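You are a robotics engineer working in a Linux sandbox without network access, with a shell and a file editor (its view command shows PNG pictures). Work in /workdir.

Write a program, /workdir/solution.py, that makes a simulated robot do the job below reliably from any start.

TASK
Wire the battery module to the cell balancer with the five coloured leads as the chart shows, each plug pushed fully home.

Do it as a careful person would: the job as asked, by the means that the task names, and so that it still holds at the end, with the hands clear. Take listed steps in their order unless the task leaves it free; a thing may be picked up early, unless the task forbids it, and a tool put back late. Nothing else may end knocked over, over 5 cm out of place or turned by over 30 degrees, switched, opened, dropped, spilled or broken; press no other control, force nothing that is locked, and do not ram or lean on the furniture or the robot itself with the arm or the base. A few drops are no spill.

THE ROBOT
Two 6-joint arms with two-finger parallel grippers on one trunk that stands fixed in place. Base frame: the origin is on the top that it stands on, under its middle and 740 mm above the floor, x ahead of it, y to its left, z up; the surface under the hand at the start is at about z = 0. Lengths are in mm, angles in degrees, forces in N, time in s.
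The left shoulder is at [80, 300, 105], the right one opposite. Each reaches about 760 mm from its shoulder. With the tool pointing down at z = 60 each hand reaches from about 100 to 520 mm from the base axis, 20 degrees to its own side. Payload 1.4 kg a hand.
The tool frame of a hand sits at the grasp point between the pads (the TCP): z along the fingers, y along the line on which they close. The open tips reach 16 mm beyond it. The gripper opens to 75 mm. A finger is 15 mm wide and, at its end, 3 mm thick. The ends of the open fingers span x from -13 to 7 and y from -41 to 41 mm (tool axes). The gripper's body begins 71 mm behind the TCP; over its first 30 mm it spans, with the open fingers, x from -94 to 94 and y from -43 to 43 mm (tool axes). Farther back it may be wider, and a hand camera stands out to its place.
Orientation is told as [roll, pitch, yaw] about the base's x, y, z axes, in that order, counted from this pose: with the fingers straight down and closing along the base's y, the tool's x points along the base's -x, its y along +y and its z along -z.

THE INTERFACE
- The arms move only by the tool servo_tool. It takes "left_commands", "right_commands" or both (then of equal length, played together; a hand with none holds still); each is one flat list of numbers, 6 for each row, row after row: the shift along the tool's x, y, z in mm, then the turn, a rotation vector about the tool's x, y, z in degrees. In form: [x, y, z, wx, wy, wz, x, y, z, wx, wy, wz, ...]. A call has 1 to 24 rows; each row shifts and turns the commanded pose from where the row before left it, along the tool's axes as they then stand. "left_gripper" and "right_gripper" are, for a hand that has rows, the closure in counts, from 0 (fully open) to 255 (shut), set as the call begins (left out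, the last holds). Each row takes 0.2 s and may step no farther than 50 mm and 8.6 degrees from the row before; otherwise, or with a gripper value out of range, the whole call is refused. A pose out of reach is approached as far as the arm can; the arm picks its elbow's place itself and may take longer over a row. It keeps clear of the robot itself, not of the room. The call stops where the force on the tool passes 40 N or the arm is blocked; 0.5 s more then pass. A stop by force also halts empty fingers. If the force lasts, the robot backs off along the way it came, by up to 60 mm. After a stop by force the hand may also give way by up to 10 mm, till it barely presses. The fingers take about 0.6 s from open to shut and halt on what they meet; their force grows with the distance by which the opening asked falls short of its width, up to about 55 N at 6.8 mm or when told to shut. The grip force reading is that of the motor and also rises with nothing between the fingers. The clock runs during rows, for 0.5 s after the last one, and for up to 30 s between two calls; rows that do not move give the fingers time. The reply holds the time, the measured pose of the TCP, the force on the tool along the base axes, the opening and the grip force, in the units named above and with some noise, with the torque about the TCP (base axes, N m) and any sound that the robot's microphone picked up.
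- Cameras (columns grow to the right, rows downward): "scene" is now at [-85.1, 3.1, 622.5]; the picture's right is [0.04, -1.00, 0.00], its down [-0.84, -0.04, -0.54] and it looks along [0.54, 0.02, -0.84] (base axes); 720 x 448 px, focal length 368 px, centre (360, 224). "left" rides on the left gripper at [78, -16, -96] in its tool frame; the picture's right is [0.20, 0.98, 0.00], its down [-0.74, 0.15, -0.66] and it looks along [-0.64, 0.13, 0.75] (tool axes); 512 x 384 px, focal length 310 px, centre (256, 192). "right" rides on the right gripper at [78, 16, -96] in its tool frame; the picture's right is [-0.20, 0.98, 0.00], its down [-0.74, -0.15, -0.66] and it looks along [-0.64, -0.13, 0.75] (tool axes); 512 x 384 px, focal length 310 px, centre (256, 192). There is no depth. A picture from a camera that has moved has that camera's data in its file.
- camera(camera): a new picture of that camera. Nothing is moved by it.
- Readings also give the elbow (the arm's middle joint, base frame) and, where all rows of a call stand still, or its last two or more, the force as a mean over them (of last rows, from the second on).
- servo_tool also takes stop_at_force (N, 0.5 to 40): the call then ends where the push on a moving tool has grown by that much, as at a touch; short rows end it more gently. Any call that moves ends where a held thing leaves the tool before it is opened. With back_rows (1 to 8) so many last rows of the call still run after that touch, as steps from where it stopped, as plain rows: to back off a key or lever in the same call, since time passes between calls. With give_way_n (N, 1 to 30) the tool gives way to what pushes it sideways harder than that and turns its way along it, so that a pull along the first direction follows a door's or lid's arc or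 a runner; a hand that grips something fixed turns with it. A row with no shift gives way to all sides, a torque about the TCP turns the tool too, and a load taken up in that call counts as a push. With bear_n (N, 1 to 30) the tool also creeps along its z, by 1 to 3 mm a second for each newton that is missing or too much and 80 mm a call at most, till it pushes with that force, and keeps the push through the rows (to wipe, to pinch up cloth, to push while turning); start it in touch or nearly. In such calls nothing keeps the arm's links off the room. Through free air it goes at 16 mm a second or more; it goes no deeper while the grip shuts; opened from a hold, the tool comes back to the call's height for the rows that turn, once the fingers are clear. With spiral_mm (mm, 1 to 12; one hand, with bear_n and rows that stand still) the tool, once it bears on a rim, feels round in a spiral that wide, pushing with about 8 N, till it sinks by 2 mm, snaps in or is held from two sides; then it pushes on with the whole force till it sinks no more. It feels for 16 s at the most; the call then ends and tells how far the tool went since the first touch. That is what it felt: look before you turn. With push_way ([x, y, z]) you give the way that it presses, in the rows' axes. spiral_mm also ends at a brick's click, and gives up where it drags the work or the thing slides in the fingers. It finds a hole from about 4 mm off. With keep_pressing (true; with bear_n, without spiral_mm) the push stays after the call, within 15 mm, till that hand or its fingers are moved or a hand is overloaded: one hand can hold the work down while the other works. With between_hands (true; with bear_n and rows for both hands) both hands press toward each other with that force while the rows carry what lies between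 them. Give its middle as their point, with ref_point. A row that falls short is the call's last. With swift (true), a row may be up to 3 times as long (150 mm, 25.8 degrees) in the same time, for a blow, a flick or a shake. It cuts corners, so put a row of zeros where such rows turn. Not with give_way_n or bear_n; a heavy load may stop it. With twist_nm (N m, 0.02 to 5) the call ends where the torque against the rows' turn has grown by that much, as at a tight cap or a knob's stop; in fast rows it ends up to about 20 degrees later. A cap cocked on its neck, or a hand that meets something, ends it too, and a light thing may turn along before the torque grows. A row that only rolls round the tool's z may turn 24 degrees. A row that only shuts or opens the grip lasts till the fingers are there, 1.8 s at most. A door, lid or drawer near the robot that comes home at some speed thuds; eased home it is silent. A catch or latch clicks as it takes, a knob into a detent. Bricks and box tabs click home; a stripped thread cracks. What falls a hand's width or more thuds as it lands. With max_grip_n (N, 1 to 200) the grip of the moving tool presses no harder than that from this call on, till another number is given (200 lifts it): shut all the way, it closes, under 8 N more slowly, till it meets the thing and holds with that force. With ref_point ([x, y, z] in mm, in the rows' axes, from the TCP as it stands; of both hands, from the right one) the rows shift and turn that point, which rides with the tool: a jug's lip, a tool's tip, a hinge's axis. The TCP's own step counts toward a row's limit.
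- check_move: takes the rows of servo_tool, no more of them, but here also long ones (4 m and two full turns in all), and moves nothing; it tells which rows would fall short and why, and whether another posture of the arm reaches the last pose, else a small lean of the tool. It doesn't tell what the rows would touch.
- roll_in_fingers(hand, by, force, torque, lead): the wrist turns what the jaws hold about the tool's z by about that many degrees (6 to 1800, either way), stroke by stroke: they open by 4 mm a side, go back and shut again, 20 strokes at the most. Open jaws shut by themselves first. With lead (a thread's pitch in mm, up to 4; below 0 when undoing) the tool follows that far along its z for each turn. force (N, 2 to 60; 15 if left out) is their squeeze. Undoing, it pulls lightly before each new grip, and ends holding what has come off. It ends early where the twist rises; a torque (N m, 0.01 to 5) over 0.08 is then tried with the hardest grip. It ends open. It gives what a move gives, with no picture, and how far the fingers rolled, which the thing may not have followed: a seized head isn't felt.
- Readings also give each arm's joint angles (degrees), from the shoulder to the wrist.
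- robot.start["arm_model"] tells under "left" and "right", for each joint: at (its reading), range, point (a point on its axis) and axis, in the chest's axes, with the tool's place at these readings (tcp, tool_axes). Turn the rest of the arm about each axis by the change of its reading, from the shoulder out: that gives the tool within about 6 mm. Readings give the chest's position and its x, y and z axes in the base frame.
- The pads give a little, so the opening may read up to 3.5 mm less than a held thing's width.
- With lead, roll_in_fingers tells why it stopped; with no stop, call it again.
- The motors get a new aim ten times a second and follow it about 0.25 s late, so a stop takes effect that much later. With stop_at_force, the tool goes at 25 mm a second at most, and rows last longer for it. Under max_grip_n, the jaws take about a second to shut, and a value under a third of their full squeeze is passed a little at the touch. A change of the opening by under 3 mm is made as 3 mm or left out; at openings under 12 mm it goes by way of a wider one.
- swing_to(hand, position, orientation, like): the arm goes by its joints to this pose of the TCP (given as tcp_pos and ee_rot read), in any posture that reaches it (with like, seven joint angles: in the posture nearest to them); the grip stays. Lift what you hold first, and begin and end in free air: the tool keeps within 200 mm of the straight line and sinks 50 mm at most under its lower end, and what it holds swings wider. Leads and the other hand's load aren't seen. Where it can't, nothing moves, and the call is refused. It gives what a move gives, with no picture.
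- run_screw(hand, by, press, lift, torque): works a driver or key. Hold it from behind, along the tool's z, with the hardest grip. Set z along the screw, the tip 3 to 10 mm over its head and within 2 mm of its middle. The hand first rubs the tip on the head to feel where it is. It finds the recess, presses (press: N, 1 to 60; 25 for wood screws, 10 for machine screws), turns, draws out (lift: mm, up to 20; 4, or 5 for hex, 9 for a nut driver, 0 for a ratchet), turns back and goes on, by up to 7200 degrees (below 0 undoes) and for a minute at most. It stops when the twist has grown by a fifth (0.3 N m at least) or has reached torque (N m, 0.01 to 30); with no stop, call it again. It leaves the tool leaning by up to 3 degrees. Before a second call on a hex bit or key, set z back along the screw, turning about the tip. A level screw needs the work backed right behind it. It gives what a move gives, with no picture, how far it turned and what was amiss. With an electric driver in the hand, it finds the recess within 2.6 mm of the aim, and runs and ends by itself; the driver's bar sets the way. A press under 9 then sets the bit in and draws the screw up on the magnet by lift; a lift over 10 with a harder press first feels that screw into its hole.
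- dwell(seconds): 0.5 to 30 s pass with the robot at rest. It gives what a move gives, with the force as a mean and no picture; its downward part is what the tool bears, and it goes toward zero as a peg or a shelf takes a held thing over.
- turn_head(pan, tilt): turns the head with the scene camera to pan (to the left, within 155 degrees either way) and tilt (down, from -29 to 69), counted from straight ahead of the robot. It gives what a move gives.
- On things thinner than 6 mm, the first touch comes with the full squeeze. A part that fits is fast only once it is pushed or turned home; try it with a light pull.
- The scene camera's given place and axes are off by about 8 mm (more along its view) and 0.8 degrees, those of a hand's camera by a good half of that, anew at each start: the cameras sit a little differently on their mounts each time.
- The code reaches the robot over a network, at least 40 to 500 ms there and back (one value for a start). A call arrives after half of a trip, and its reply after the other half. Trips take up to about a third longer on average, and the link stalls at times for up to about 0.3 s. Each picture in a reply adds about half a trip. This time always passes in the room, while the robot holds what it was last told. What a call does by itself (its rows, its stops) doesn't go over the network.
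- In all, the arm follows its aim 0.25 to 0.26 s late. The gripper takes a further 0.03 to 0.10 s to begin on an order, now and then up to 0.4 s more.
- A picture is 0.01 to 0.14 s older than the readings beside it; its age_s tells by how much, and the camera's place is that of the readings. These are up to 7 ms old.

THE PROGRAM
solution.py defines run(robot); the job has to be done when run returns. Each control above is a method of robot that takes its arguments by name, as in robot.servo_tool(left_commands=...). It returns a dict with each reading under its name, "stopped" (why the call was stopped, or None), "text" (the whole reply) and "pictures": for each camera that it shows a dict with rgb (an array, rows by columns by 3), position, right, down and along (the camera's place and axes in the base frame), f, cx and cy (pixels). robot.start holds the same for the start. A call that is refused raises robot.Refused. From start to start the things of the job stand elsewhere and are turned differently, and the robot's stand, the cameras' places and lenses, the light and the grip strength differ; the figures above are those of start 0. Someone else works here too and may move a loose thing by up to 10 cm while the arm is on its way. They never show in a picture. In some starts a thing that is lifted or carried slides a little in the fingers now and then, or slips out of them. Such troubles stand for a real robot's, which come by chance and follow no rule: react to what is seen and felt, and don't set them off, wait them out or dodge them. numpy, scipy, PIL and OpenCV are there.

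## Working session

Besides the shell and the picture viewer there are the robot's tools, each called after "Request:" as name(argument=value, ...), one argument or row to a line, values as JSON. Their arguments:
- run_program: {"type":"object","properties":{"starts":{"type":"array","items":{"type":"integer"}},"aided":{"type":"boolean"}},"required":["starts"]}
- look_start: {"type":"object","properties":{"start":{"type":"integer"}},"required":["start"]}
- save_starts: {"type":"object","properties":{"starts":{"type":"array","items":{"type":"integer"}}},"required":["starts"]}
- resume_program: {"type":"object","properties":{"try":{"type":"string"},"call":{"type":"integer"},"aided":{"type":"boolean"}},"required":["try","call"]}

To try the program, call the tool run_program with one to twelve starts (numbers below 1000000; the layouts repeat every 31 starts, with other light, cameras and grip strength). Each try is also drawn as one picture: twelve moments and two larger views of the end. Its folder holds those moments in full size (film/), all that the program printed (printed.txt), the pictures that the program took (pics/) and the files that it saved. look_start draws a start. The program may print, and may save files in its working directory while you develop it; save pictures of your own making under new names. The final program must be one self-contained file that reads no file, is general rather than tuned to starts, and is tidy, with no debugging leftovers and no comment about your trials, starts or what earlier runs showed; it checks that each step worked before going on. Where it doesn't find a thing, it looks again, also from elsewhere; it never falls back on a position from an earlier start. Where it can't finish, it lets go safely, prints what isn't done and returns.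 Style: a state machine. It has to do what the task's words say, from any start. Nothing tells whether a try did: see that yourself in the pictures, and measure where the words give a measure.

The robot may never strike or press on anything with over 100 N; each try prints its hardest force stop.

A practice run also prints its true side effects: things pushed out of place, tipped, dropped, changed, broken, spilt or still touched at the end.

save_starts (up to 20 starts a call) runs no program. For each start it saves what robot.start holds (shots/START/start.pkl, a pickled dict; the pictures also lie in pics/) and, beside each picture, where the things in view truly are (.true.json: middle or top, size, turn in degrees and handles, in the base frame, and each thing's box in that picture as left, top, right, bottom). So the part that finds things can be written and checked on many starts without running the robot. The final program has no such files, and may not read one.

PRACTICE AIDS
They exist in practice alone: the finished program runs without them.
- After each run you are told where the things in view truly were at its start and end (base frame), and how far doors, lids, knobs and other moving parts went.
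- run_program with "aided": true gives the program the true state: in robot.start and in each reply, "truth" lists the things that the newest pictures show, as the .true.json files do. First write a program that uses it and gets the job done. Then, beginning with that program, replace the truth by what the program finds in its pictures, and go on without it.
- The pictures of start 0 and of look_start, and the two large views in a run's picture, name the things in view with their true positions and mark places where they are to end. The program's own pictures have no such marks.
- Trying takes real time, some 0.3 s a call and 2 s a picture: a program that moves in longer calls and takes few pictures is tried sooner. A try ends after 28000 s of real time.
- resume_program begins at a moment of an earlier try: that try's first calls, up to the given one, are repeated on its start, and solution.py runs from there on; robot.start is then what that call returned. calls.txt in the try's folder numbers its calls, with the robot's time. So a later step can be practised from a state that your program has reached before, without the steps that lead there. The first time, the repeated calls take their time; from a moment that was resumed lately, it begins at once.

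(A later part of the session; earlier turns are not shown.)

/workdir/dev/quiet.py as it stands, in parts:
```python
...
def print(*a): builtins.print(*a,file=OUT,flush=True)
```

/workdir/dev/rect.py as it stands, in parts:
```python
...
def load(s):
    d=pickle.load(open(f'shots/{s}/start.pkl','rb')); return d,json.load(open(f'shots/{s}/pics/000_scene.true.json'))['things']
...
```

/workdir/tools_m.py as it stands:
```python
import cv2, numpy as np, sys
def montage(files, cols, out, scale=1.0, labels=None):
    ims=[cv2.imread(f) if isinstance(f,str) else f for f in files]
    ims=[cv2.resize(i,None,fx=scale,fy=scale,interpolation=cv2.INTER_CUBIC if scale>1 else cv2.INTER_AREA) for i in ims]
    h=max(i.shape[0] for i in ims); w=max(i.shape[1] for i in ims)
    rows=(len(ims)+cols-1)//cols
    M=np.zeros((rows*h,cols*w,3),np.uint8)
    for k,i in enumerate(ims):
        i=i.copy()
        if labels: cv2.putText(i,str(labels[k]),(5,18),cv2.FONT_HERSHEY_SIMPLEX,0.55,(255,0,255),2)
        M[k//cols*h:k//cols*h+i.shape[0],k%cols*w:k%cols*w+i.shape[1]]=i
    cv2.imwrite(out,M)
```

```bash
cd /workdir && cat dev/track.py dev/fing.py dev/calib2.py dev/col.py dev/stiff.py dev/ba.py; cat runs/005_start0/printed.txt | cut -c1-260 | head -120
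```

```text
import sys; sys.path.insert(0,'dev'); sys.path.insert(0,'.')
from rect import *
from scipy.optimize import least_squares
def channels(p):
    rgb=cv2.GaussianBlur(p['rgb'].astype(np.float32),(0,0),0.7)
    lum=np.log(rgb.mean(2)+25); gr=(rgb[...,1]-0.7*rgb[...,0]-0.3*rgb[...,2])/(rgb.mean(2)+25)
    return [lum,gr*1.5]
def face(kind,g):
    pitch,zs,r,rh,W,H,y0=g; X=[];N=[];C=[];S=[];K=[]
    def add(x,n,c,s,k): X.append(x);N.append(n);C.append(c);S.append(s);K.append(k)
    for i in range(5):
        c=np.array([0,y0+(2-i)*pitch,zs])
        for rad,n,s,k in ((r,20,1 if kind=='m' else -1,0),(rh,8,1,1)):
            for a in np.arange(n)*2*np.pi/n:
                d=np.array([0,np.cos(a),np.sin(a)]); add(c+rad*d,d,0,s,k)
    for t in np.linspace(-.47,.47,30): add([0,t*W,0],[0,0,-1],1,1,2)
    for t in np.linspace(-.47,.47,20): add([0,t*W,H],[0,0,1],0,1,3)
    for t in np.linspace(.05,.95,12):
        for s in(-1,1): add([0,s*W/2,t*H],[0,s,0],0,-1 if kind=='m' else 1,4)
    return map(np.array,(X,N,C,S,K))
def image_normals(p,X,N,c,R,axis):
    uv=proj(p,X,c,R); t=proj(p,X+0.5*np.cross(N,axis),c,R)-uv; n=np.stack([t[:,1],-t[:,0]],1); n/=np.linalg.norm(n,axis=1)[:,None]
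    return uv,n*np.sign(((proj(p,X+0.5*N,c,R)-uv)*n).sum(1))[:,None]
def search(ch,uv,n,C,S,r):
    s=np.arange(-r-1,r+1.01,0.5); P=uv[:,None]+n[:,None]*s[None,:,None]
    V=np.where(C[:,None]==0,samp(ch[0],P),samp(ch[1],P)); G=(V[:,2:]-V[:,:-2])*S[:,None]; s=s[1:-1]
    k=np.argmax((G*np.exp(-.5*(s/r)**2))[:,1:-1],1)+1; i=np.arange(len(uv)); a,b,c=G[i,k-1],G[i,k],G[i,k+1]
    ok=(b>=a)&(b>=c)&(b>0.03)&(P.min((1,2))>0)&(P[...,0].max(1)<ch[0].shape[1]-1)&(P[...,1].max(1)<ch[0].shape[0]-1)
    return s[k]+np.clip(0.25*(a-c)/np.minimum(a-2*b+c,-1e-6),-.25,.25),ok
def grads(ch,sig):
    o=[]
    for c in ch:
        c=cv2.GaussianBlur(c,(0,0),sig); g=np.stack([cv2.Sobel(c,-1,1,0),cv2.Sobel(c,-1,0,1)],-1)/8
        o.append(g/np.sqrt((g**2).sum(-1,keepdims=True)+0.02**2))
    return np.array(o)
def coarse(p,ch,X,N,C,S,c,R,axis,rng=45):
    G=np.pad(grads(ch,1.3),((0,0),(1,1),(1,1),(0,0))); best=(-1e9,)
    d=np.arange(-rng,rng+1,2); mid=X.mean(0); v=mid-c
    for roll in np.radians([-6,-3,0,3,6]):
      for sc in (-.09,-.045,0,.045,.09):
        R1=rodr(v/np.linalg.norm(v)*roll)@R; c1=c+sc*v
        uv,n=image_normals(p,X,N,c1,R1,axis); u=np.round(uv).astype(int)+1
        g=G[C[:,None,None],np.clip(u[:,1,None,None]+d[:,None],0,G.shape[1]-1),np.clip(u[:,0,None,None]+d,0,G.shape[2]-1)]
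        sc_=np.einsum('nabk,nk->ab',g,n*S[:,None]); j,i=np.unravel_index(sc_.argmax(),sc_.shape)
        if sc_[j,i]>best[0]: best=(sc_[j,i],uv+[d[i],d[j]],n)
    return best
def place(X,o): return X@rodr(np.array([0,0,o[2]])).T+[o[0],o[1],0]
def campose(p,d):
    c,R=cam(p); return c+d[:3],rodr(d[3:]/200)@R
def track(p,kind,g,o,rng=45):
    ch=channels(p); X,N,C,S,K=face(kind,g); X=place(X,o); Rz=rodr(np.array([0,0,o[2]])); N=N@Rz.T; ax=Rz[:,0]
    sc,uv,n=coarse(p,ch,X,N,C,S,*cam(p),ax,rng)
    d=least_squares(lambda d:np.r_[(proj(p,X,*campose(p,d))-uv).ravel(),d*.5],np.zeros(6)).x
    for r in (4,3,2,1.5,1.5):
        uv,n=image_normals(p,X,N,*campose(p,d),ax); off,ok=search(ch,uv,n,C,S,r); q=uv+n*off[:,None]
        d=least_squares(lambda d:np.r_[((proj(p,X,*campose(p,d))-q)*n).sum(1)[ok],d*.02],d,loss='cauchy',f_scale=r/4).x
    return d,q,n,ok,sc
def draw(p,q,ok,k=2):
    im=cv2.resize(p['rgb'][...,::-1],None,fx=k,fy=k,interpolation=cv2.INTER_CUBIC)
    for a,o in zip(q,ok): cv2.circle(im,tuple(np.round((a+.5)*k-.5).astype(int).tolist()),1,(0,0,255) if o else (255,0,0),-1)
    return im
from track import *
np.set_printoptions(suppress=True,linewidth=170)
KN=np.array([0,4,10,18,26,34,42,50,58.])
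def toolcam(p,st,h):
    c,R=cam(p); t=np.array(st[h+'_tcp_pos']); T=rpy(*st[h+'_ee_rot']); return T.T@(c-t),T.T@R
def model(g,w,cy):
    zt,xe=g[:2]; th=g[2:11]; far=g[11:20]; X=[];N=[];A=[]
    s=np.arange(1.5,57,1.5)
    for side in(-1,1):
        for a in s:
            t=np.interp(a,KN,th); dt=np.interp(a+.5,KN,th)-np.interp(a-.5,KN,th)
            X.append([xe,side*(w/2+t),zt-a]); N.append([0,side,dt]); A.append([1,0,0])
            if side*cy<w/2-1:
                if a<45:
                    t=np.interp(a,KN,far)+xe; dt=np.interp(a+.5,KN,far)-np.interp(a-.5,KN,far)
                    X.append([t,side*w/2,zt-a]); N.append([-1,0,-dt]); A.append([0,1,0])
            else: X.append([xe,side*w/2,zt-a]); N.append([0,-side,0]); A.append([1,0,0])
        for t in(.3,.5,.7): X.append([xe,side*(w/2+t*th[0]),zt]); N.append([0,0,1]); A.append([1,0,0])
    Q=rodr(np.array([0,g[20]/100,0])); o=np.array([xe,0,zt])
    return (np.array(X)-o)@Q.T+o,np.array(N,float)@Q.T,np.array(A,float)@Q.T
def cp(tc,d): return tc[0]+d[:3],rodr(d[3:]/200)@tc[1]
PR=np.array([1/4,1/4,1/4,1/1.5,1/1.5,1/1.5])*.5
def fit1(p,tc,w,g,d=None,rs=(14,8,5,3,2,1.5)):
    ch=channels(p); X,N,A=model(g,w,tc[0][1]); d=np.zeros(6) if d is None else d
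    for r in rs:
        uv,n=image_normals(p,X,N,*cp(tc,d),A); off,ok=search(ch,uv,n,np.zeros(len(X)),np.ones(len(X)),r); q=uv+n*off[:,None]
        d=least_squares(lambda d:np.r_[((proj(p,X,*cp(tc,d))-q)*n).sum(1)[ok],d*PR],d,loss='cauchy',f_scale=r/3).x
    return d,q,n,ok
if __name__=='__main__':
    items=[]
    for s in range(0,40):
        st=pickle.load(open(f'shots/{s}/start.pkl','rb'))
        for h in('left','right'): p=st['pictures'][h]; items.append((p,toolcam(p,st,h),st[h+'_width'],(s,h)))
    for h in('left','right'):
        T=[i[1] for i in items if i[3][1]==h]; print(h,np.mean([t[0] for t in T],0).round(2),np.std([t[0] for t in T],0).round(2),np.mean([t[1] for t in T],0).round(4).tolist())
    for run in ('005_start0',):
        for t,r in pickle.load(open(f'runs/{run}/log.pkl','rb')):
            if t=='cam_left' and 11<r['state']['left_width']<50: p=r['pictures']['left']; items.append((p,toolcam(p,r['state'],'left'),r['state']['left_width'],(0,'left')))
    keys=sorted(set(i[3] for i in items)); ki=[keys.index(i[3]) for i in items]
    from ba import ba
    g=np.r_[7,10,1.4,2.7,4.5,6.9,10.7,15.7,20.4,25.1,29.8,np.array([-6.2,-8.9,-13.3,-18.4,-22.5,-27,-31.5,-35.9,-42])-7,16]; D=np.zeros((len(keys),6))
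    for it in range(5):
        obs=[fit1(p,tc,w,g,D[k].copy(),(16,8,5,3) if it<3 else (3,2,1.5)) for (p,tc,w,_),k in zip(items,ki)]
        for o,k in zip(obs,ki): D[k]=o[0]
        def res(x,DD):
            M={}; out=[]
            for (p,tc,w,key),dd,(d,q,n,ok) in zip(items,DD,obs):
                kk=(round(w,1),key[1])
                if kk not in M: M[kk]=model(x,w,tc[0][1])[0]
                out.append(((proj(p,M[kk],*cp(tc,dd))-q)*n).sum(1)[ok])
            return out
        g,D,m=ba(res,g,D,ki,.05,PR,.6); print(g.round(2),m.round(2))
    np.save('tmp/fing.npy',g)
    for h in('left','right'):
        E=D[[k[1]==h for k in keys]]; print(h,E.mean(0).round(2),E.std(0).round(2),np.abs(E).max(0).round(1))
    print(D[:2].round(1))
    montage([draw(items[i][0],obs[i][1],obs[i][3],1)[::-1,::-1] for i in (0,1,5,57,80,81)],3,'tmp/a.png',1.25)
from track import *
def ba(items,kind,g,free,prior=.02):
    g=np.array(g,float)
    for it in range(3):
        obs=[(p,o)+track(p,kind,g,o,rng) for p,o,rng in items]
        def res(x):
            gg=g.copy(); gg[free]=x[:len(free)]; X,N,C,S,K=face(kind,gg); out=[]
            for i,(p,o,d,q,n,ok,sc) in enumerate(obs):
                dd=x[len(free)+6*i:][:6]; out+=[((proj(p,place(X,o),*campose(p,dd))-q)*n).sum(1)[ok],dd*prior]
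            return np.concatenate(out)
        r=least_squares(res,np.r_[g[free],np.concatenate([o[2] for o in obs])],loss='cauchy',f_scale=.3,max_nfev=15); g[free]=r.x[:len(free)]
        print(kind,g.round(2),np.median(np.abs(r.fun)).round(3))
    for o,d in zip(obs,r.x[len(free):].reshape(-1,6)): print(d[:3].round(1),np.degrees(d[3:]/200).round(1),o[5].sum(),int(o[6]))
    return [draw(o[0],o[3],o[5],1)[::-1,::-1] for o in obs]
im=[];ib=[]
for s,o in ((0,(463-67.4,122+3.5,np.radians(-3))),(4,(465-67,132-8.2,np.radians(7)))):
    L=pickle.load(open(f'runs/004_start{s}/log.pkl','rb'))
    im+=[(r['pictures']['left'],o,45) for t,r in L if t=='cam_left']
    ib+=[(r['pictures']['right'],(372,-92,0) if s==0 else (372,-92,np.radians(-4)),55) for t,r in L if t=='cam_right'][4:]
a=ba(im,'m',[34,37,9,2.3,200,96,0],[0,1,2,3,5,6])
b=ba(ib,'b',[34,36,9,2.3,200,118,0],[1,2,3,4,5,6])
montage([a[0],a[4],a[7],b[0],b[4],b[7]],3,'tmp/a.png',1.2)
from track import *
np.set_printoptions(suppress=True,linewidth=170)
S={};ims=[]
for s in range(40):
    d=pickle.load(open(f'shots/{s}/start.pkl','rb'))
    for c in('scene','left','right'):
        p=d['pictures'][c]; rgb=p['rgb'].astype(float); g=(rgb[...,1]>1.25*rgb[...,0])&(rgb[...,1]>rgb[...,2]*1.05); tab=np.median(rgb[g],0)
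        S.setdefault((c=='scene','table'),[]).append(tab)
        for t in json.load(open(f'shots/{s}/pics/000_{c}.true.json'))['things']:
            if 'plug' not in t['name']: continue
            b=t['box']; m=3 if c=='scene' else 25
            w=rgb[max(0,b[1]-m):b[3]+m,max(0,b[0]-m):b[2]+m]; k=t['name'].split()[0]
            w=cv2.GaussianBlur(w,(0,0),.8 if c=='scene' else 2).reshape(-1,3)
            sc={'red':w[:,0]-w[:,1],'yellow':w[:,0]-w[:,2],'blue':w[:,2]-w[:,0],'white':w.min(1),'black':-w[:,1]}[k]
            S.setdefault((c=='scene',k),[]).append(np.r_[w[sc.argmax()],w[sc.argmax()]/tab[1]])
for k,v in sorted(S.items()): print(k,len(v),*[np.percentile(v,q,0).round(2)[-3:] for q in (3,50,97)],np.median(v,0)[:3].round())
for s in (2,9,16,23,29,5):
    d=pickle.load(open(f'shots/{s}/start.pkl','rb')); p=d['pictures']['scene']
    y,x=np.meshgrid(np.arange(420,-460,-1.),np.arange(560,100,-1.)); ims.append(samp(p['rgb'],proj(p,np.stack([x,y,0*x+6],-1)))[...,::-1])
montage(ims,2,'tmp/a.png',1)
import sys; sys.path.insert(0,'dev')
from kin import *; from lib0 import *
np.set_printoptions(suppress=True,linewidth=160)
for s in (0,4):
  L=pickle.load(open(f'runs/004_start{s}/log.pkl','rb'))
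  for h in ['left','right']:
    K=Kin(L[0][1],h); D=[];T=[]
    for t,r in L[1:]:
        if 'time' not in r: continue
        q,_=K.ik(np.array(r[h+'_tcp_pos']),rpy(*r[h+'_ee_rot'])); qc,_=K.ik(*r['cmd'][h]); J=K.fk(q,True)[2]
        T.append(J.T@np.r_[np.array(r[h+'_contact_force'])/1000,r[h+'_wrist_torque']]); D.append(q-qc)
    D=np.array(D);T=np.array(T)
    f=[np.polyfit(D[:,i],T[:,i],1) for i in range(6)]
    print(s,h,'K',np.round([a[0] for a in f],1),'zero',np.round([np.degrees(-a[1]/a[0]) for a in f],2),'res',np.round([np.std(T[:,i]-np.polyval(f[i],D[:,i])) for i in range(6)],2))
    print('   lo',np.degrees(np.percentile(D,3,0)).round(2),'hi',np.degrees(np.percentile(D,97,0)).round(2))
L=pickle.load(open(f'runs/003_start0/log.pkl','rb'))
r=[r for t,r in L if 'time' in r][6]; h='right'; K=Kin(L[0][1],h)
q,_=K.ik(np.array(r[h+'_tcp_pos']),rpy(*r[h+'_ee_rot'])); J=K.fk(q,True)[2]
qc,_=K.ik(np.array([300,-90,120.]),rpy(0,-20,0))
print(r[h+'_contact_force'],J.T@np.r_[np.array(r[h+'_contact_force'])/1000,r[h+'_wrist_torque']],np.degrees(q-qc),J.T@np.r_[np.array(r[h+'_contact_force'])/1000,r[h+'_wrist_torque']]/(q-qc))
import numpy as np
def ba(fun,g,D,ki,gprior,dprior,scale,iters=6):
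    """fun(g,Drows)->list of residual arrays per item"""
    g0=g.copy(); ng=len(g); nd=D.shape[1]
    for it in range(iters):
        r=fun(g,D[ki]); own=np.concatenate([np.full(len(a),k) for a,k in zip(r,ki)]); r=np.concatenate(r)
        J=np.zeros((len(r),ng+D.size))
        for j in range(ng): J[:,j]=(np.concatenate(fun(g+np.eye(ng)[j]*1e-3,D[ki]))-r)/1e-3
        for j in range(nd): J[np.arange(len(r)),ng+own*nd+j]=(np.concatenate(fun(g,D[ki]+np.eye(nd)[j]*1e-3))-r)/1e-3
        w=1/(1+(r/scale)**2); P=np.r_[np.ones(ng)*gprior,np.tile(dprior,len(D))]**2
        H=(J*w[:,None]).T@J+np.diag(P); s=-np.linalg.solve(H,J.T@(w*r)+P*np.r_[g-g0,D.ravel()])
        g=g+s[:ng]; D=D+s[ng:].reshape(D.shape)
    return g,D,np.median(np.abs(r))
```

View /workdir/start0/pics/000_scene.png

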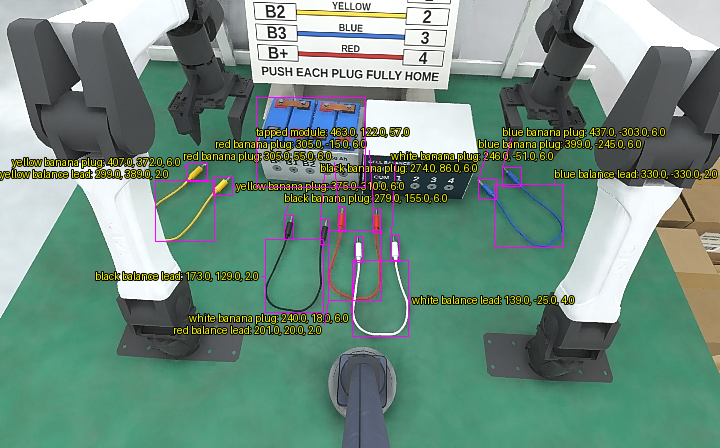

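```bash
cd /workdir && cat out.txt | cut -c1-250; ls runs/005_start0 runs/005_start0/pics | head -60; python3 -c "
import pickle,json
L=pickle.load(open('runs/005_start0/log.pkl','rb'))
for t,r in L[-3:]:
    print(t,[k for k in r]); print(r.get('truth')); print(r.get('text'))
"; cat runs/005_start0/out.txt 2>/dev/null | head -5; head -c 6000 runs/005_start0/printed.txt
```

```text
left [ 78.32 -16.21 -96.54] [0.31 0.36 0.28] [[0.203, -0.7386, -0.6429], [0.9792, 0.153, 0.1334], [-0.0001, -0.6566, 0.7543]]
right [ 78.28  16.42 -95.53] [0.48 0.33 0.22] [[-0.2029, -0.7387, -0.6428], [0.9792, -0.1531, -0.1331], [-0.0001, -0.6565, 0.7544]]
[  8.    7.    1.5   2.8   4.6   6.9  10.9  15.8  20.5  25.3  29.9  -7.4  -9.8 -13.9 -18.7 -22.7 -27.3 -35.6 -41.7 -60. ] 0.28
[  8.    7.    1.6   2.7   4.6   6.9  10.8  15.8  20.5  25.2  29.8  -6.9  -9.6 -13.9 -18.8 -22.8 -27.1 -31.  -38.8 -60. ] 0.21
[  8.1   7.    1.5   2.7   4.6   6.9  10.7  15.7  20.4  25.1  29.8  -6.6  -9.2 -13.5 -18.5 -22.5 -26.9 -31.3 -35.3 -60. ] 0.22
[  8.1   6.9   1.4   2.7   4.5   6.9  10.7  15.7  20.4  25.1  29.8  -6.3  -9.  -13.3 -18.4 -22.5 -27.  -31.4 -35.7 -60. ] 0.13
[  8.1   6.9   1.4   2.7   4.5   6.9  10.7  15.7  20.4  25.1  29.8  -6.2  -8.9 -13.3 -18.4 -22.5 -27.  -31.5 -35.9 -60. ] 0.12
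left [ 14.1   -2.83  11.9   -5.34 -32.92  -0.74] [4.3  3.95 4.24 1.71 2.27 1.98] [21.7 11.4 20.6  8.6 41.8  7.2]
right [ 14.03   2.    10.84   5.24 -32.78   1.55] [5.31 4.08 4.38 2.21 1.55 2.67] [22.8 16.5 21.2 14.1 36.1 11.2]
[[ 14.7   4.7  20.4  -5.  -41.8   0.4]
 [ 15.1  -2.8   9.5   4.  -35.    0.2]]
runs/005_start0:
calls.txt
film
film.png
log.pkl
out.txt
pics
printed.txt
solution.py

runs/005_start0/pics:
000_left.json
000_left.png
000_right.json
000_right.png
000_scene.json
000_scene.png
042_right.json
042_right.png
048_right.json
048_right.png
053_right.json
053_right.png
059_right.json
059_right.png
073_left.json
073_left.png
081_left.json
081_left.png
084_right.json
084_right.png
087_left.json
087_left.png
088_right.json
088_right.png
091_left.json
091_left.png
092_right.json
092_right.png
094_left.json
094_left.png
095_right.json
095_right.png
servo_tool ['stopped', 'text', 'time', 'left_tcp_pos', 'left_ee_rot', 'left_contact_force', 'left_wrist_torque', 'left_width', 'left_finger_force', 'left_joint angles', 'left_elbow', 'right_tcp_pos', 'right_ee_rot', 'right_contact_force', 'right_wrist_torque', 'right_width', 'right_finger_force', 'right_joint angles', 'right_elbow', "left joints allow a turn about the tool's z of", 'chest position', 'chest axes', 'head pan, tilt', 'stops so far', 'truth', 'pictures', 'cmd', 'state']
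[{'name': 'black balance lead', 'centre': [205.0, 166.0, 10.0], 'corners': [[148.0, 144.0, 2.0], [251.0, 93.0, 6.0], [305.0, 186.0, 32.0], [178.0, 213.0, 7.0]], 'top_z': 32.0}, {'name': 'black banana plug', 'centre': [330.0, 183.0, 32.0], 'size': [12.0, 12.0, 55.0], 'yaw': -97.0, 'tilt': 88, 'foot_top_z': [24.0, 39.0]}, {'name': 'black banana plug', 'centre': [275.0, 84.0, 6.0], 'size': [12.0, 12.0, 55.0], 'yaw': -112.0, 'tilt': 90, 'foot_top_z': [0.0, 12.0]}, {'name': 'white balance lead', 'centre': [139.0, -25.0, 4.0], 'corners': [[91.0, 9.0, 5.0], [90.0, -61.0, 2.0], [220.0, -53.0, 6.0], [214.0, 16.0, 6.0]], 'top_z': 6.0}, {'name': 'white banana plug', 'centre': [240.0, 18.0, 6.0], 'size': [12.0, 12.0, 55.0], 'yaw': -85.0, 'tilt': 90, 'foot_top_z': [-1.0, 13.0]}, {'name': 'white banana plug', 'centre': [246.0, -51.0, 6.0], 'size': [12.0, 12.0, 55.0], 'yaw': -85.0, 'tilt': 90, 'foot_top_z': [0.0, 12.0]}, {'name': 'yellow balance lead', 'centre': [299.0, 389.0, 2.0], 'corners': [[241.0, 376.0, 2.0], [353.0, 322.0, 6.0], [385.0, 384.0, 6.0], [269.0, 438.0, 2.0]], 'top_z': 6.0}, {'name': 'yellow banana plug', 'centre': [407.0, 372.0, 6.0], 'size': [12.0, 12.0, 55.0], 'yaw': -117.0, 'tilt': 90, 'foot_top_z': [0.0, 12.0]}, {'name': 'yellow banana plug', 'centre': [375.0, 310.0, 6.0], 'size': [12.0, 12.0, 55.0], 'yaw': -117.0, 'tilt': 90, 'foot_top_z': [0.0, 12.0]}, {'name': 'blue balance lead', 'centre': [330.0, -330.0, 2.0], 'corners': [[269.0, -332.0, 2.0], [313.0, -386.0, 2.0], [415.0, -317.0, 6.0], [377.0, -258.0, 6.0]], 'top_z': 6.0}, {'name': 'blue banana plug', 'centre': [399.0, -245.0, 6.0], 'size': [12.0, 12.0, 55.0], 'yaw': -57.0, 'tilt': 90, 'foot_top_z': [0.0, 12.0]}, {'name': 'blue banana plug', 'centre': [437.0, -303.0, 6.0], 'size': [12.0, 12.0, 55.0], 'yaw':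 -57.0, 'tilt': 90, 'foot_top_z': [0.0, 12.0]}, {'name': 'red balance lead', 'centre': [201.0, 20.0, 2.0], 'corners': [[157.0, 56.0, 2.0], [148.0, -13.0, 2.0], [280.0, -15.0, 6.0], [280.0, 55.0, 6.0]], 'top_z': 6.0}, {'name': 'red banana plug', 'centre': [305.0, 55.0, 6.0], 'size': [12.0, 12.0, 55.0], 'yaw': -90.0, 'tilt': 90, 'foot_top_z': [0.0, 12.0]}, {'name': 'red banana plug', 'centre': [305.0, -15.0, 6.0], 'size': [12.0, 12.0, 55.0], 'yaw': -90.0, 'tilt': 90, 'foot_top_z': [0.0, 12.0]}, {'name': 'tapped module', 'centre': [463.0, 122.0, 57.0], 'size': [200.0, 135.0, 114.0], 'yaw': -93.0, 'tilt': 0, 'foot_top_z': [0.0, 114.0]}]
time: 93.8
left_tcp_pos: [321.6, 181.0, 46.0]
left_ee_rot: [-2.1, -29.7, -2.6]
left_contact_force: [-3.8, 0.7, -0.6]
left_wrist_torque: [0.08, 0.06, 0.06]
left_width: 10.6
left_finger_force: 55.0
left_joint angles: [27.0, -10.3, 0.0, 134.4, 27.7, 99.9, 21.4]
left_elbow: [35.9, 311.8, 364.9]
right_tcp_pos: [278.6, -32.9, 74.7]
right_ee_rot: [-6.1, -42.8, 82.3]
right_contact_force: [-2.5, -1.4, -1.7]
right_wrist_torque: [-0.02, -0.03, -0.04]
right_width: 0.0
right_finger_force: 0.1
right_joint angles: [44.9, -7.8, 0.0, 130.9, 17.4, 71.0, -28.1]
right_elbow: [49.0, -310.8, 367.0]
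left joints allow a turn about the tool's z of: [150.0, -100.0]
chest position: [-0.3, -0.0, 105.1]
chest axes: [[1.0, 0.0, 0.0], [0.0, 1.0, 0.0], [0.0, 0.0, 1.0]]
head pan, tilt: [2.4, 57.6]
stops so far: 5, the hardest at 46 N
cam_left ['stopped', 'text', 'taken', 'truth', 'pictures', 'cmd', 'state']
[{'name': 'black balance lead', 'centre': [205.0, 166.0, 10.0], 'corners': [[148.0, 144.0, 2.0], [251.0, 93.0, 6.0], [305.0, 186.0, 32.0], [178.0, 213.0, 7.0]], 'top_z': 32.0}, {'name': 'black banana plug', 'centre': [330.0, 183.0, 31.0], 'size': [12.0, 12.0, 55.0], 'yaw': -97.0, 'tilt': 88, 'foot_top_z': [23.0, 38.0]}, {'name': 'black banana plug', 'centre': [275.0, 84.0, 6.0], 'size': [12.0, 12.0, 55.0], 'yaw': -112.0, 'tilt': 90, 'foot_top_z': [0.0, 12.0]}, {'name': 'white balance lead', 'centre': [139.0, -25.0, 4.0], 'corners': [[91.0, 9.0, 5.0], [90.0, -61.0, 2.0], [220.0, -53.0, 6.0], [214.0, 16.0, 6.0]], 'top_z': 6.0}, {'name': 'white banana plug', 'centre': [240.0, 18.0, 6.0], 'size': [12.0, 12.0, 55.0], 'yaw': -85.0, 'tilt': 90, 'foot_top_z': [-1.0, 13.0]}, {'name': 'white banana plug', 'centre': [246.0, -51.0, 6.0], 'size': [12.0, 12.0, 55.0], 'yaw': -85.0, 'tilt': 90, 'foot_top_z': [0.0, 12.0]}, {'name': 'yellow balance lead', 'centre': [299.0, 389.0, 2.0], 'corners': [[241.0, 376.0, 2.0], [353.0, 322.0, 6.0], [385.0, 384.0, 6.0], [269.0, 438.0, 2.0]], 'top_z': 6.0}, {'name': 'yellow banana plug', 'centre': [407.0, 372.0, 6.0], 'size': [12.0, 12.0, 55.0], 'yaw': -117.0, 'tilt': 90, 'foot_top_z': [0.0, 12.0]}, {'name': 'yellow banana plug', 'centre': [375.0, 310.0, 6.0], 'size': [12.0, 12.0, 55.0], 'yaw': -117.0, 'tilt': 90, 'foot_top_z': [0.0, 12.0]}, {'name': 'blue balance lead', 'centre': [330.0, -330.0, 2.0], 'corners': [[269.0, -332.0, 2.0], [313.0, -386.0,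 2.0], [415.0, -317.0, 6.0], [377.0, -258.0, 6.0]], 'top_z': 6.0}, {'name': 'blue banana plug', 'centre': [399.0, -245.0, 6.0], 'size': [12.0, 12.0, 55.0], 'yaw': -57.0, 'tilt': 90, 'foot_top_z': [0.0, 12.0]}, {'name': 'blue banana plug', 'centre': [437.0, -303.0, 6.0], 'size': [12.0, 12.0, 55.0], 'yaw': -57.0, 'tilt': 90, 'foot_top_z': [0.0, 12.0]}, {'name': 'red balance lead', 'centre': [201.0, 20.0, 2.0], 'corners': [[157.0, 56.0, 2.0], [148.0, -13.0, 2.0], [280.0, -15.0, 6.0], [280.0, 55.0, 6.0]], 'top_z': 6.0}, {'name': 'red banana plug', 'centre': [305.0, 55.0, 6.0], 'size': [12.0, 12.0, 55.0], 'yaw': -90.0, 'tilt': 90, 'foot_top_z': [0.0, 12.0]}, {'name': 'red banana plug', 'centre': [305.0, -15.0, 6.0], 'size': [12.0, 12.0, 55.0], 'yaw': -90.0, 'tilt': 90, 'foot_top_z': [0.0, 12.0]}, {'name': 'tapped module', 'centre': [463.0, 122.0, 57.0], 'size': [200.0, 135.0, 114.0], 'yaw': -93.0, 'tilt': 0, 'foot_top_z': [0.0, 114.0]}]
taken
cam_right ['stopped', 'text', 'taken', 'truth', 'pictures', 'cmd', 'state']
[{'name': 'black balance lead', 'centre': [205.0, 166.0, 10.0], 'corners': [[148.0, 144.0, 2.0], [251.0, 93.0, 6.0], [305.0, 186.0, 32.0], [178.0, 213.0, 7.0]], 'top_z': 32.0}, {'name': 'black banana plug', 'centre': [330.0, 183.0, 31.0], 'size': [12.0, 12.0, 55.0], 'yaw': -97.0, 'tilt': 88, 'foot_top_z': [23.0, 38.0]}, {'name': 'black banana plug', 'centre': [275.0, 84.0, 6.0], 'size': [12.0, 12.0, 55.0], 'yaw': -112.0, 'tilt': 90, 'foot_top_z': [0.0, 12.0]}, {'name': 'white balance lead', 'centre': [139.0, -25.0, 4.0], 'corners': [[91.0, 9.0, 5.0], [90.0, -61.0, 2.0], [220.0, -53.0, 6.0], [214.0, 16.0, 6.0]], 'top_z': 6.0}, {'name': 'white banana plug', 'centre': [240.0, 18.0, 6.0], 'size': [12.0, 12.0, 55.0], 'yaw': -85.0, 'tilt': 90, 'foot_top_z': [-1.0, 13.0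]}, {'name': 'white banana plug', 'centre': [246.0, -51.0, 6.0], 'size': [12.0, 12.0, 55.0], 'yaw': -85.0, 'tilt': 90, 'foot_top_z': [0.0, 12.0]}, {'name': 'yellow balance lead', 'centre': [299.0, 389.0, 2.0], 'corners': [[241.0, 376.0, 2.0], [353.0, 322.0, 6.0], [385.0, 384.0, 6.0], [269.0, 438.0, 2.0]], 'top_z': 6.0}, {'name': 'yellow banana plug', 'centre': [407.0, 372.0, 6.0], 'size': [12.0, 12.0, 55.0], 'yaw': -117.0, 'tilt': 90, 'foot_top_z': [0.0, 12.0]}, {'name': 'yellow banana plug', 'centre': [375.0, 310.0, 6.0], 'size': [12.0, 12.0, 55.0], 'yaw': -117.0, 'tilt': 90, 'foot_top_z': [0.0, 12.0]}, {'name': 'blue balance lead', 'centre': [330.0, -330.0, 2.0], 'corners': [[269.0, -332.0, 2.0], [313.0, -386.0, 2.0], [415.0, -317.0, 6.0], [377.0, -258.0, 6.0]], 'top_z': 6.0}, {'name': 'blue banana plug', 'centre': [399.0, -245.0, 6.0], 'size': [12.0, 12.0, 55.0], 'yaw': -57.0, 'tilt': 90, 'foot_top_z': [0.0, 12.0]}, {'name': 'blue banana plug', 'centre': [437.0, -303.0, 6.0], 'size': [12.0, 12.0, 55.0], 'yaw': -57.0, 'tilt': 90, 'foot_top_z': [0.0, 12.0]}, {'name': 'red balance lead', 'centre': [201.0, 20.0, 2.0], 'corners': [[157.0, 56.0, 2.0], [148.0, -13.0, 2.0], [280.0, -15.0, 6.0], [280.0, 55.0, 6.0]], 'top_z': 6.0}, {'name': 'red banana plug', 'centre': [305.0, 55.0, 6.0], 'size': [12.0, 12.0, 55.0], 'yaw': -90.0, 'tilt': 90, 'foot_top_z': [0.0, 12.0]}, {'name': 'red banana plug', 'centre': [305.0, -15.0, 6.0], 'size': [12.0, 12.0, 55.0], 'yaw': -90.0, 'tilt': 90, 'foot_top_z': [0.0, 12.0]}, {'name': 'tapped module', 'centre': [463.0, 122.0, 57.0], 'size': [200.0, 135.0, 114.0], 'yaw': -93.0, 'tilt': 0, 'foot_top_z': [0.0, 114.0]}]
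taken
 l t 1.8 at [329.5 294.9 149.9] [ -0.5 -29.4   0.1] err [-0.5 -0.1 -0.1] [-0.4  0.6 -0.1] dq [-0.4  0.4 -0.4  0.6 -0.7 -0.3] F [3.6, 0.7, 2.9] w 74.9 0.2  
 r t 3.7 at [ 328.8 -294.7  149. ] [  0.2 -29.1   0.1] err [-1.2  0.3 -1. ] [0.2 0.9 0.2] dq [-0.1  0.6 -0.4  0.8 -0.3 -0.2] F [-0.4, -1.0, 1.2] w 0.0 36.4  
 r t 6.0 at [298.8 -92.7 118.8] [  0.2 -29.6   0.2] err [-1.2 -2.7 -1.2] [0.2 0.4 0.3] dq [-0.4 -0.6  0.8 -0.3 -0.6 -0.6] F [-0.6, -4.6, -3.6] w 0.0 35.9  
 r t 7.3 at [320.7 -89.7  65.2] [  0.1 -30.5  -0.1] err [0.7 0.3 5.2] [ 0.1 -0.5 -0. ] dq [ 0.2 -0.5 -0.6  0.7  0.4  0.1] F [-1.3, 1.0, 2.2] w 0.0 35.6  
settle r t 8.4 at [318.7 -91.2  57.3] [ -0.5 -29.5   0.2] err [-0.   0.6  4.2] [-0.2 -0.4  0.1] dq [ 0.4 -0.3 -0.6  0.7  0.5  0.1] F [-0.1, 0.3, 1.3] w 0.0 36.6  
```

```bash
cd /workdir && python3 -c "
import pickle,json,sys
sys.path.insert(0,'.')
from tools_m import *
L=pickle.load(open('runs/005_start0/log.pkl','rb'))
ims=[];lab=[]
for i,(t,r) in enumerate(L):
    if t.startswith('cam_'):
        for c,p in r['pictures'].items(): ims.append(p['rgb'][::-1,::-1,::-1].copy()); lab.append(f'{i} {c}')
print(len(ims))
montage(ims[1:13],4,'tmp/a.png',0.8,lab[1:13])
"
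```

```text
13
```

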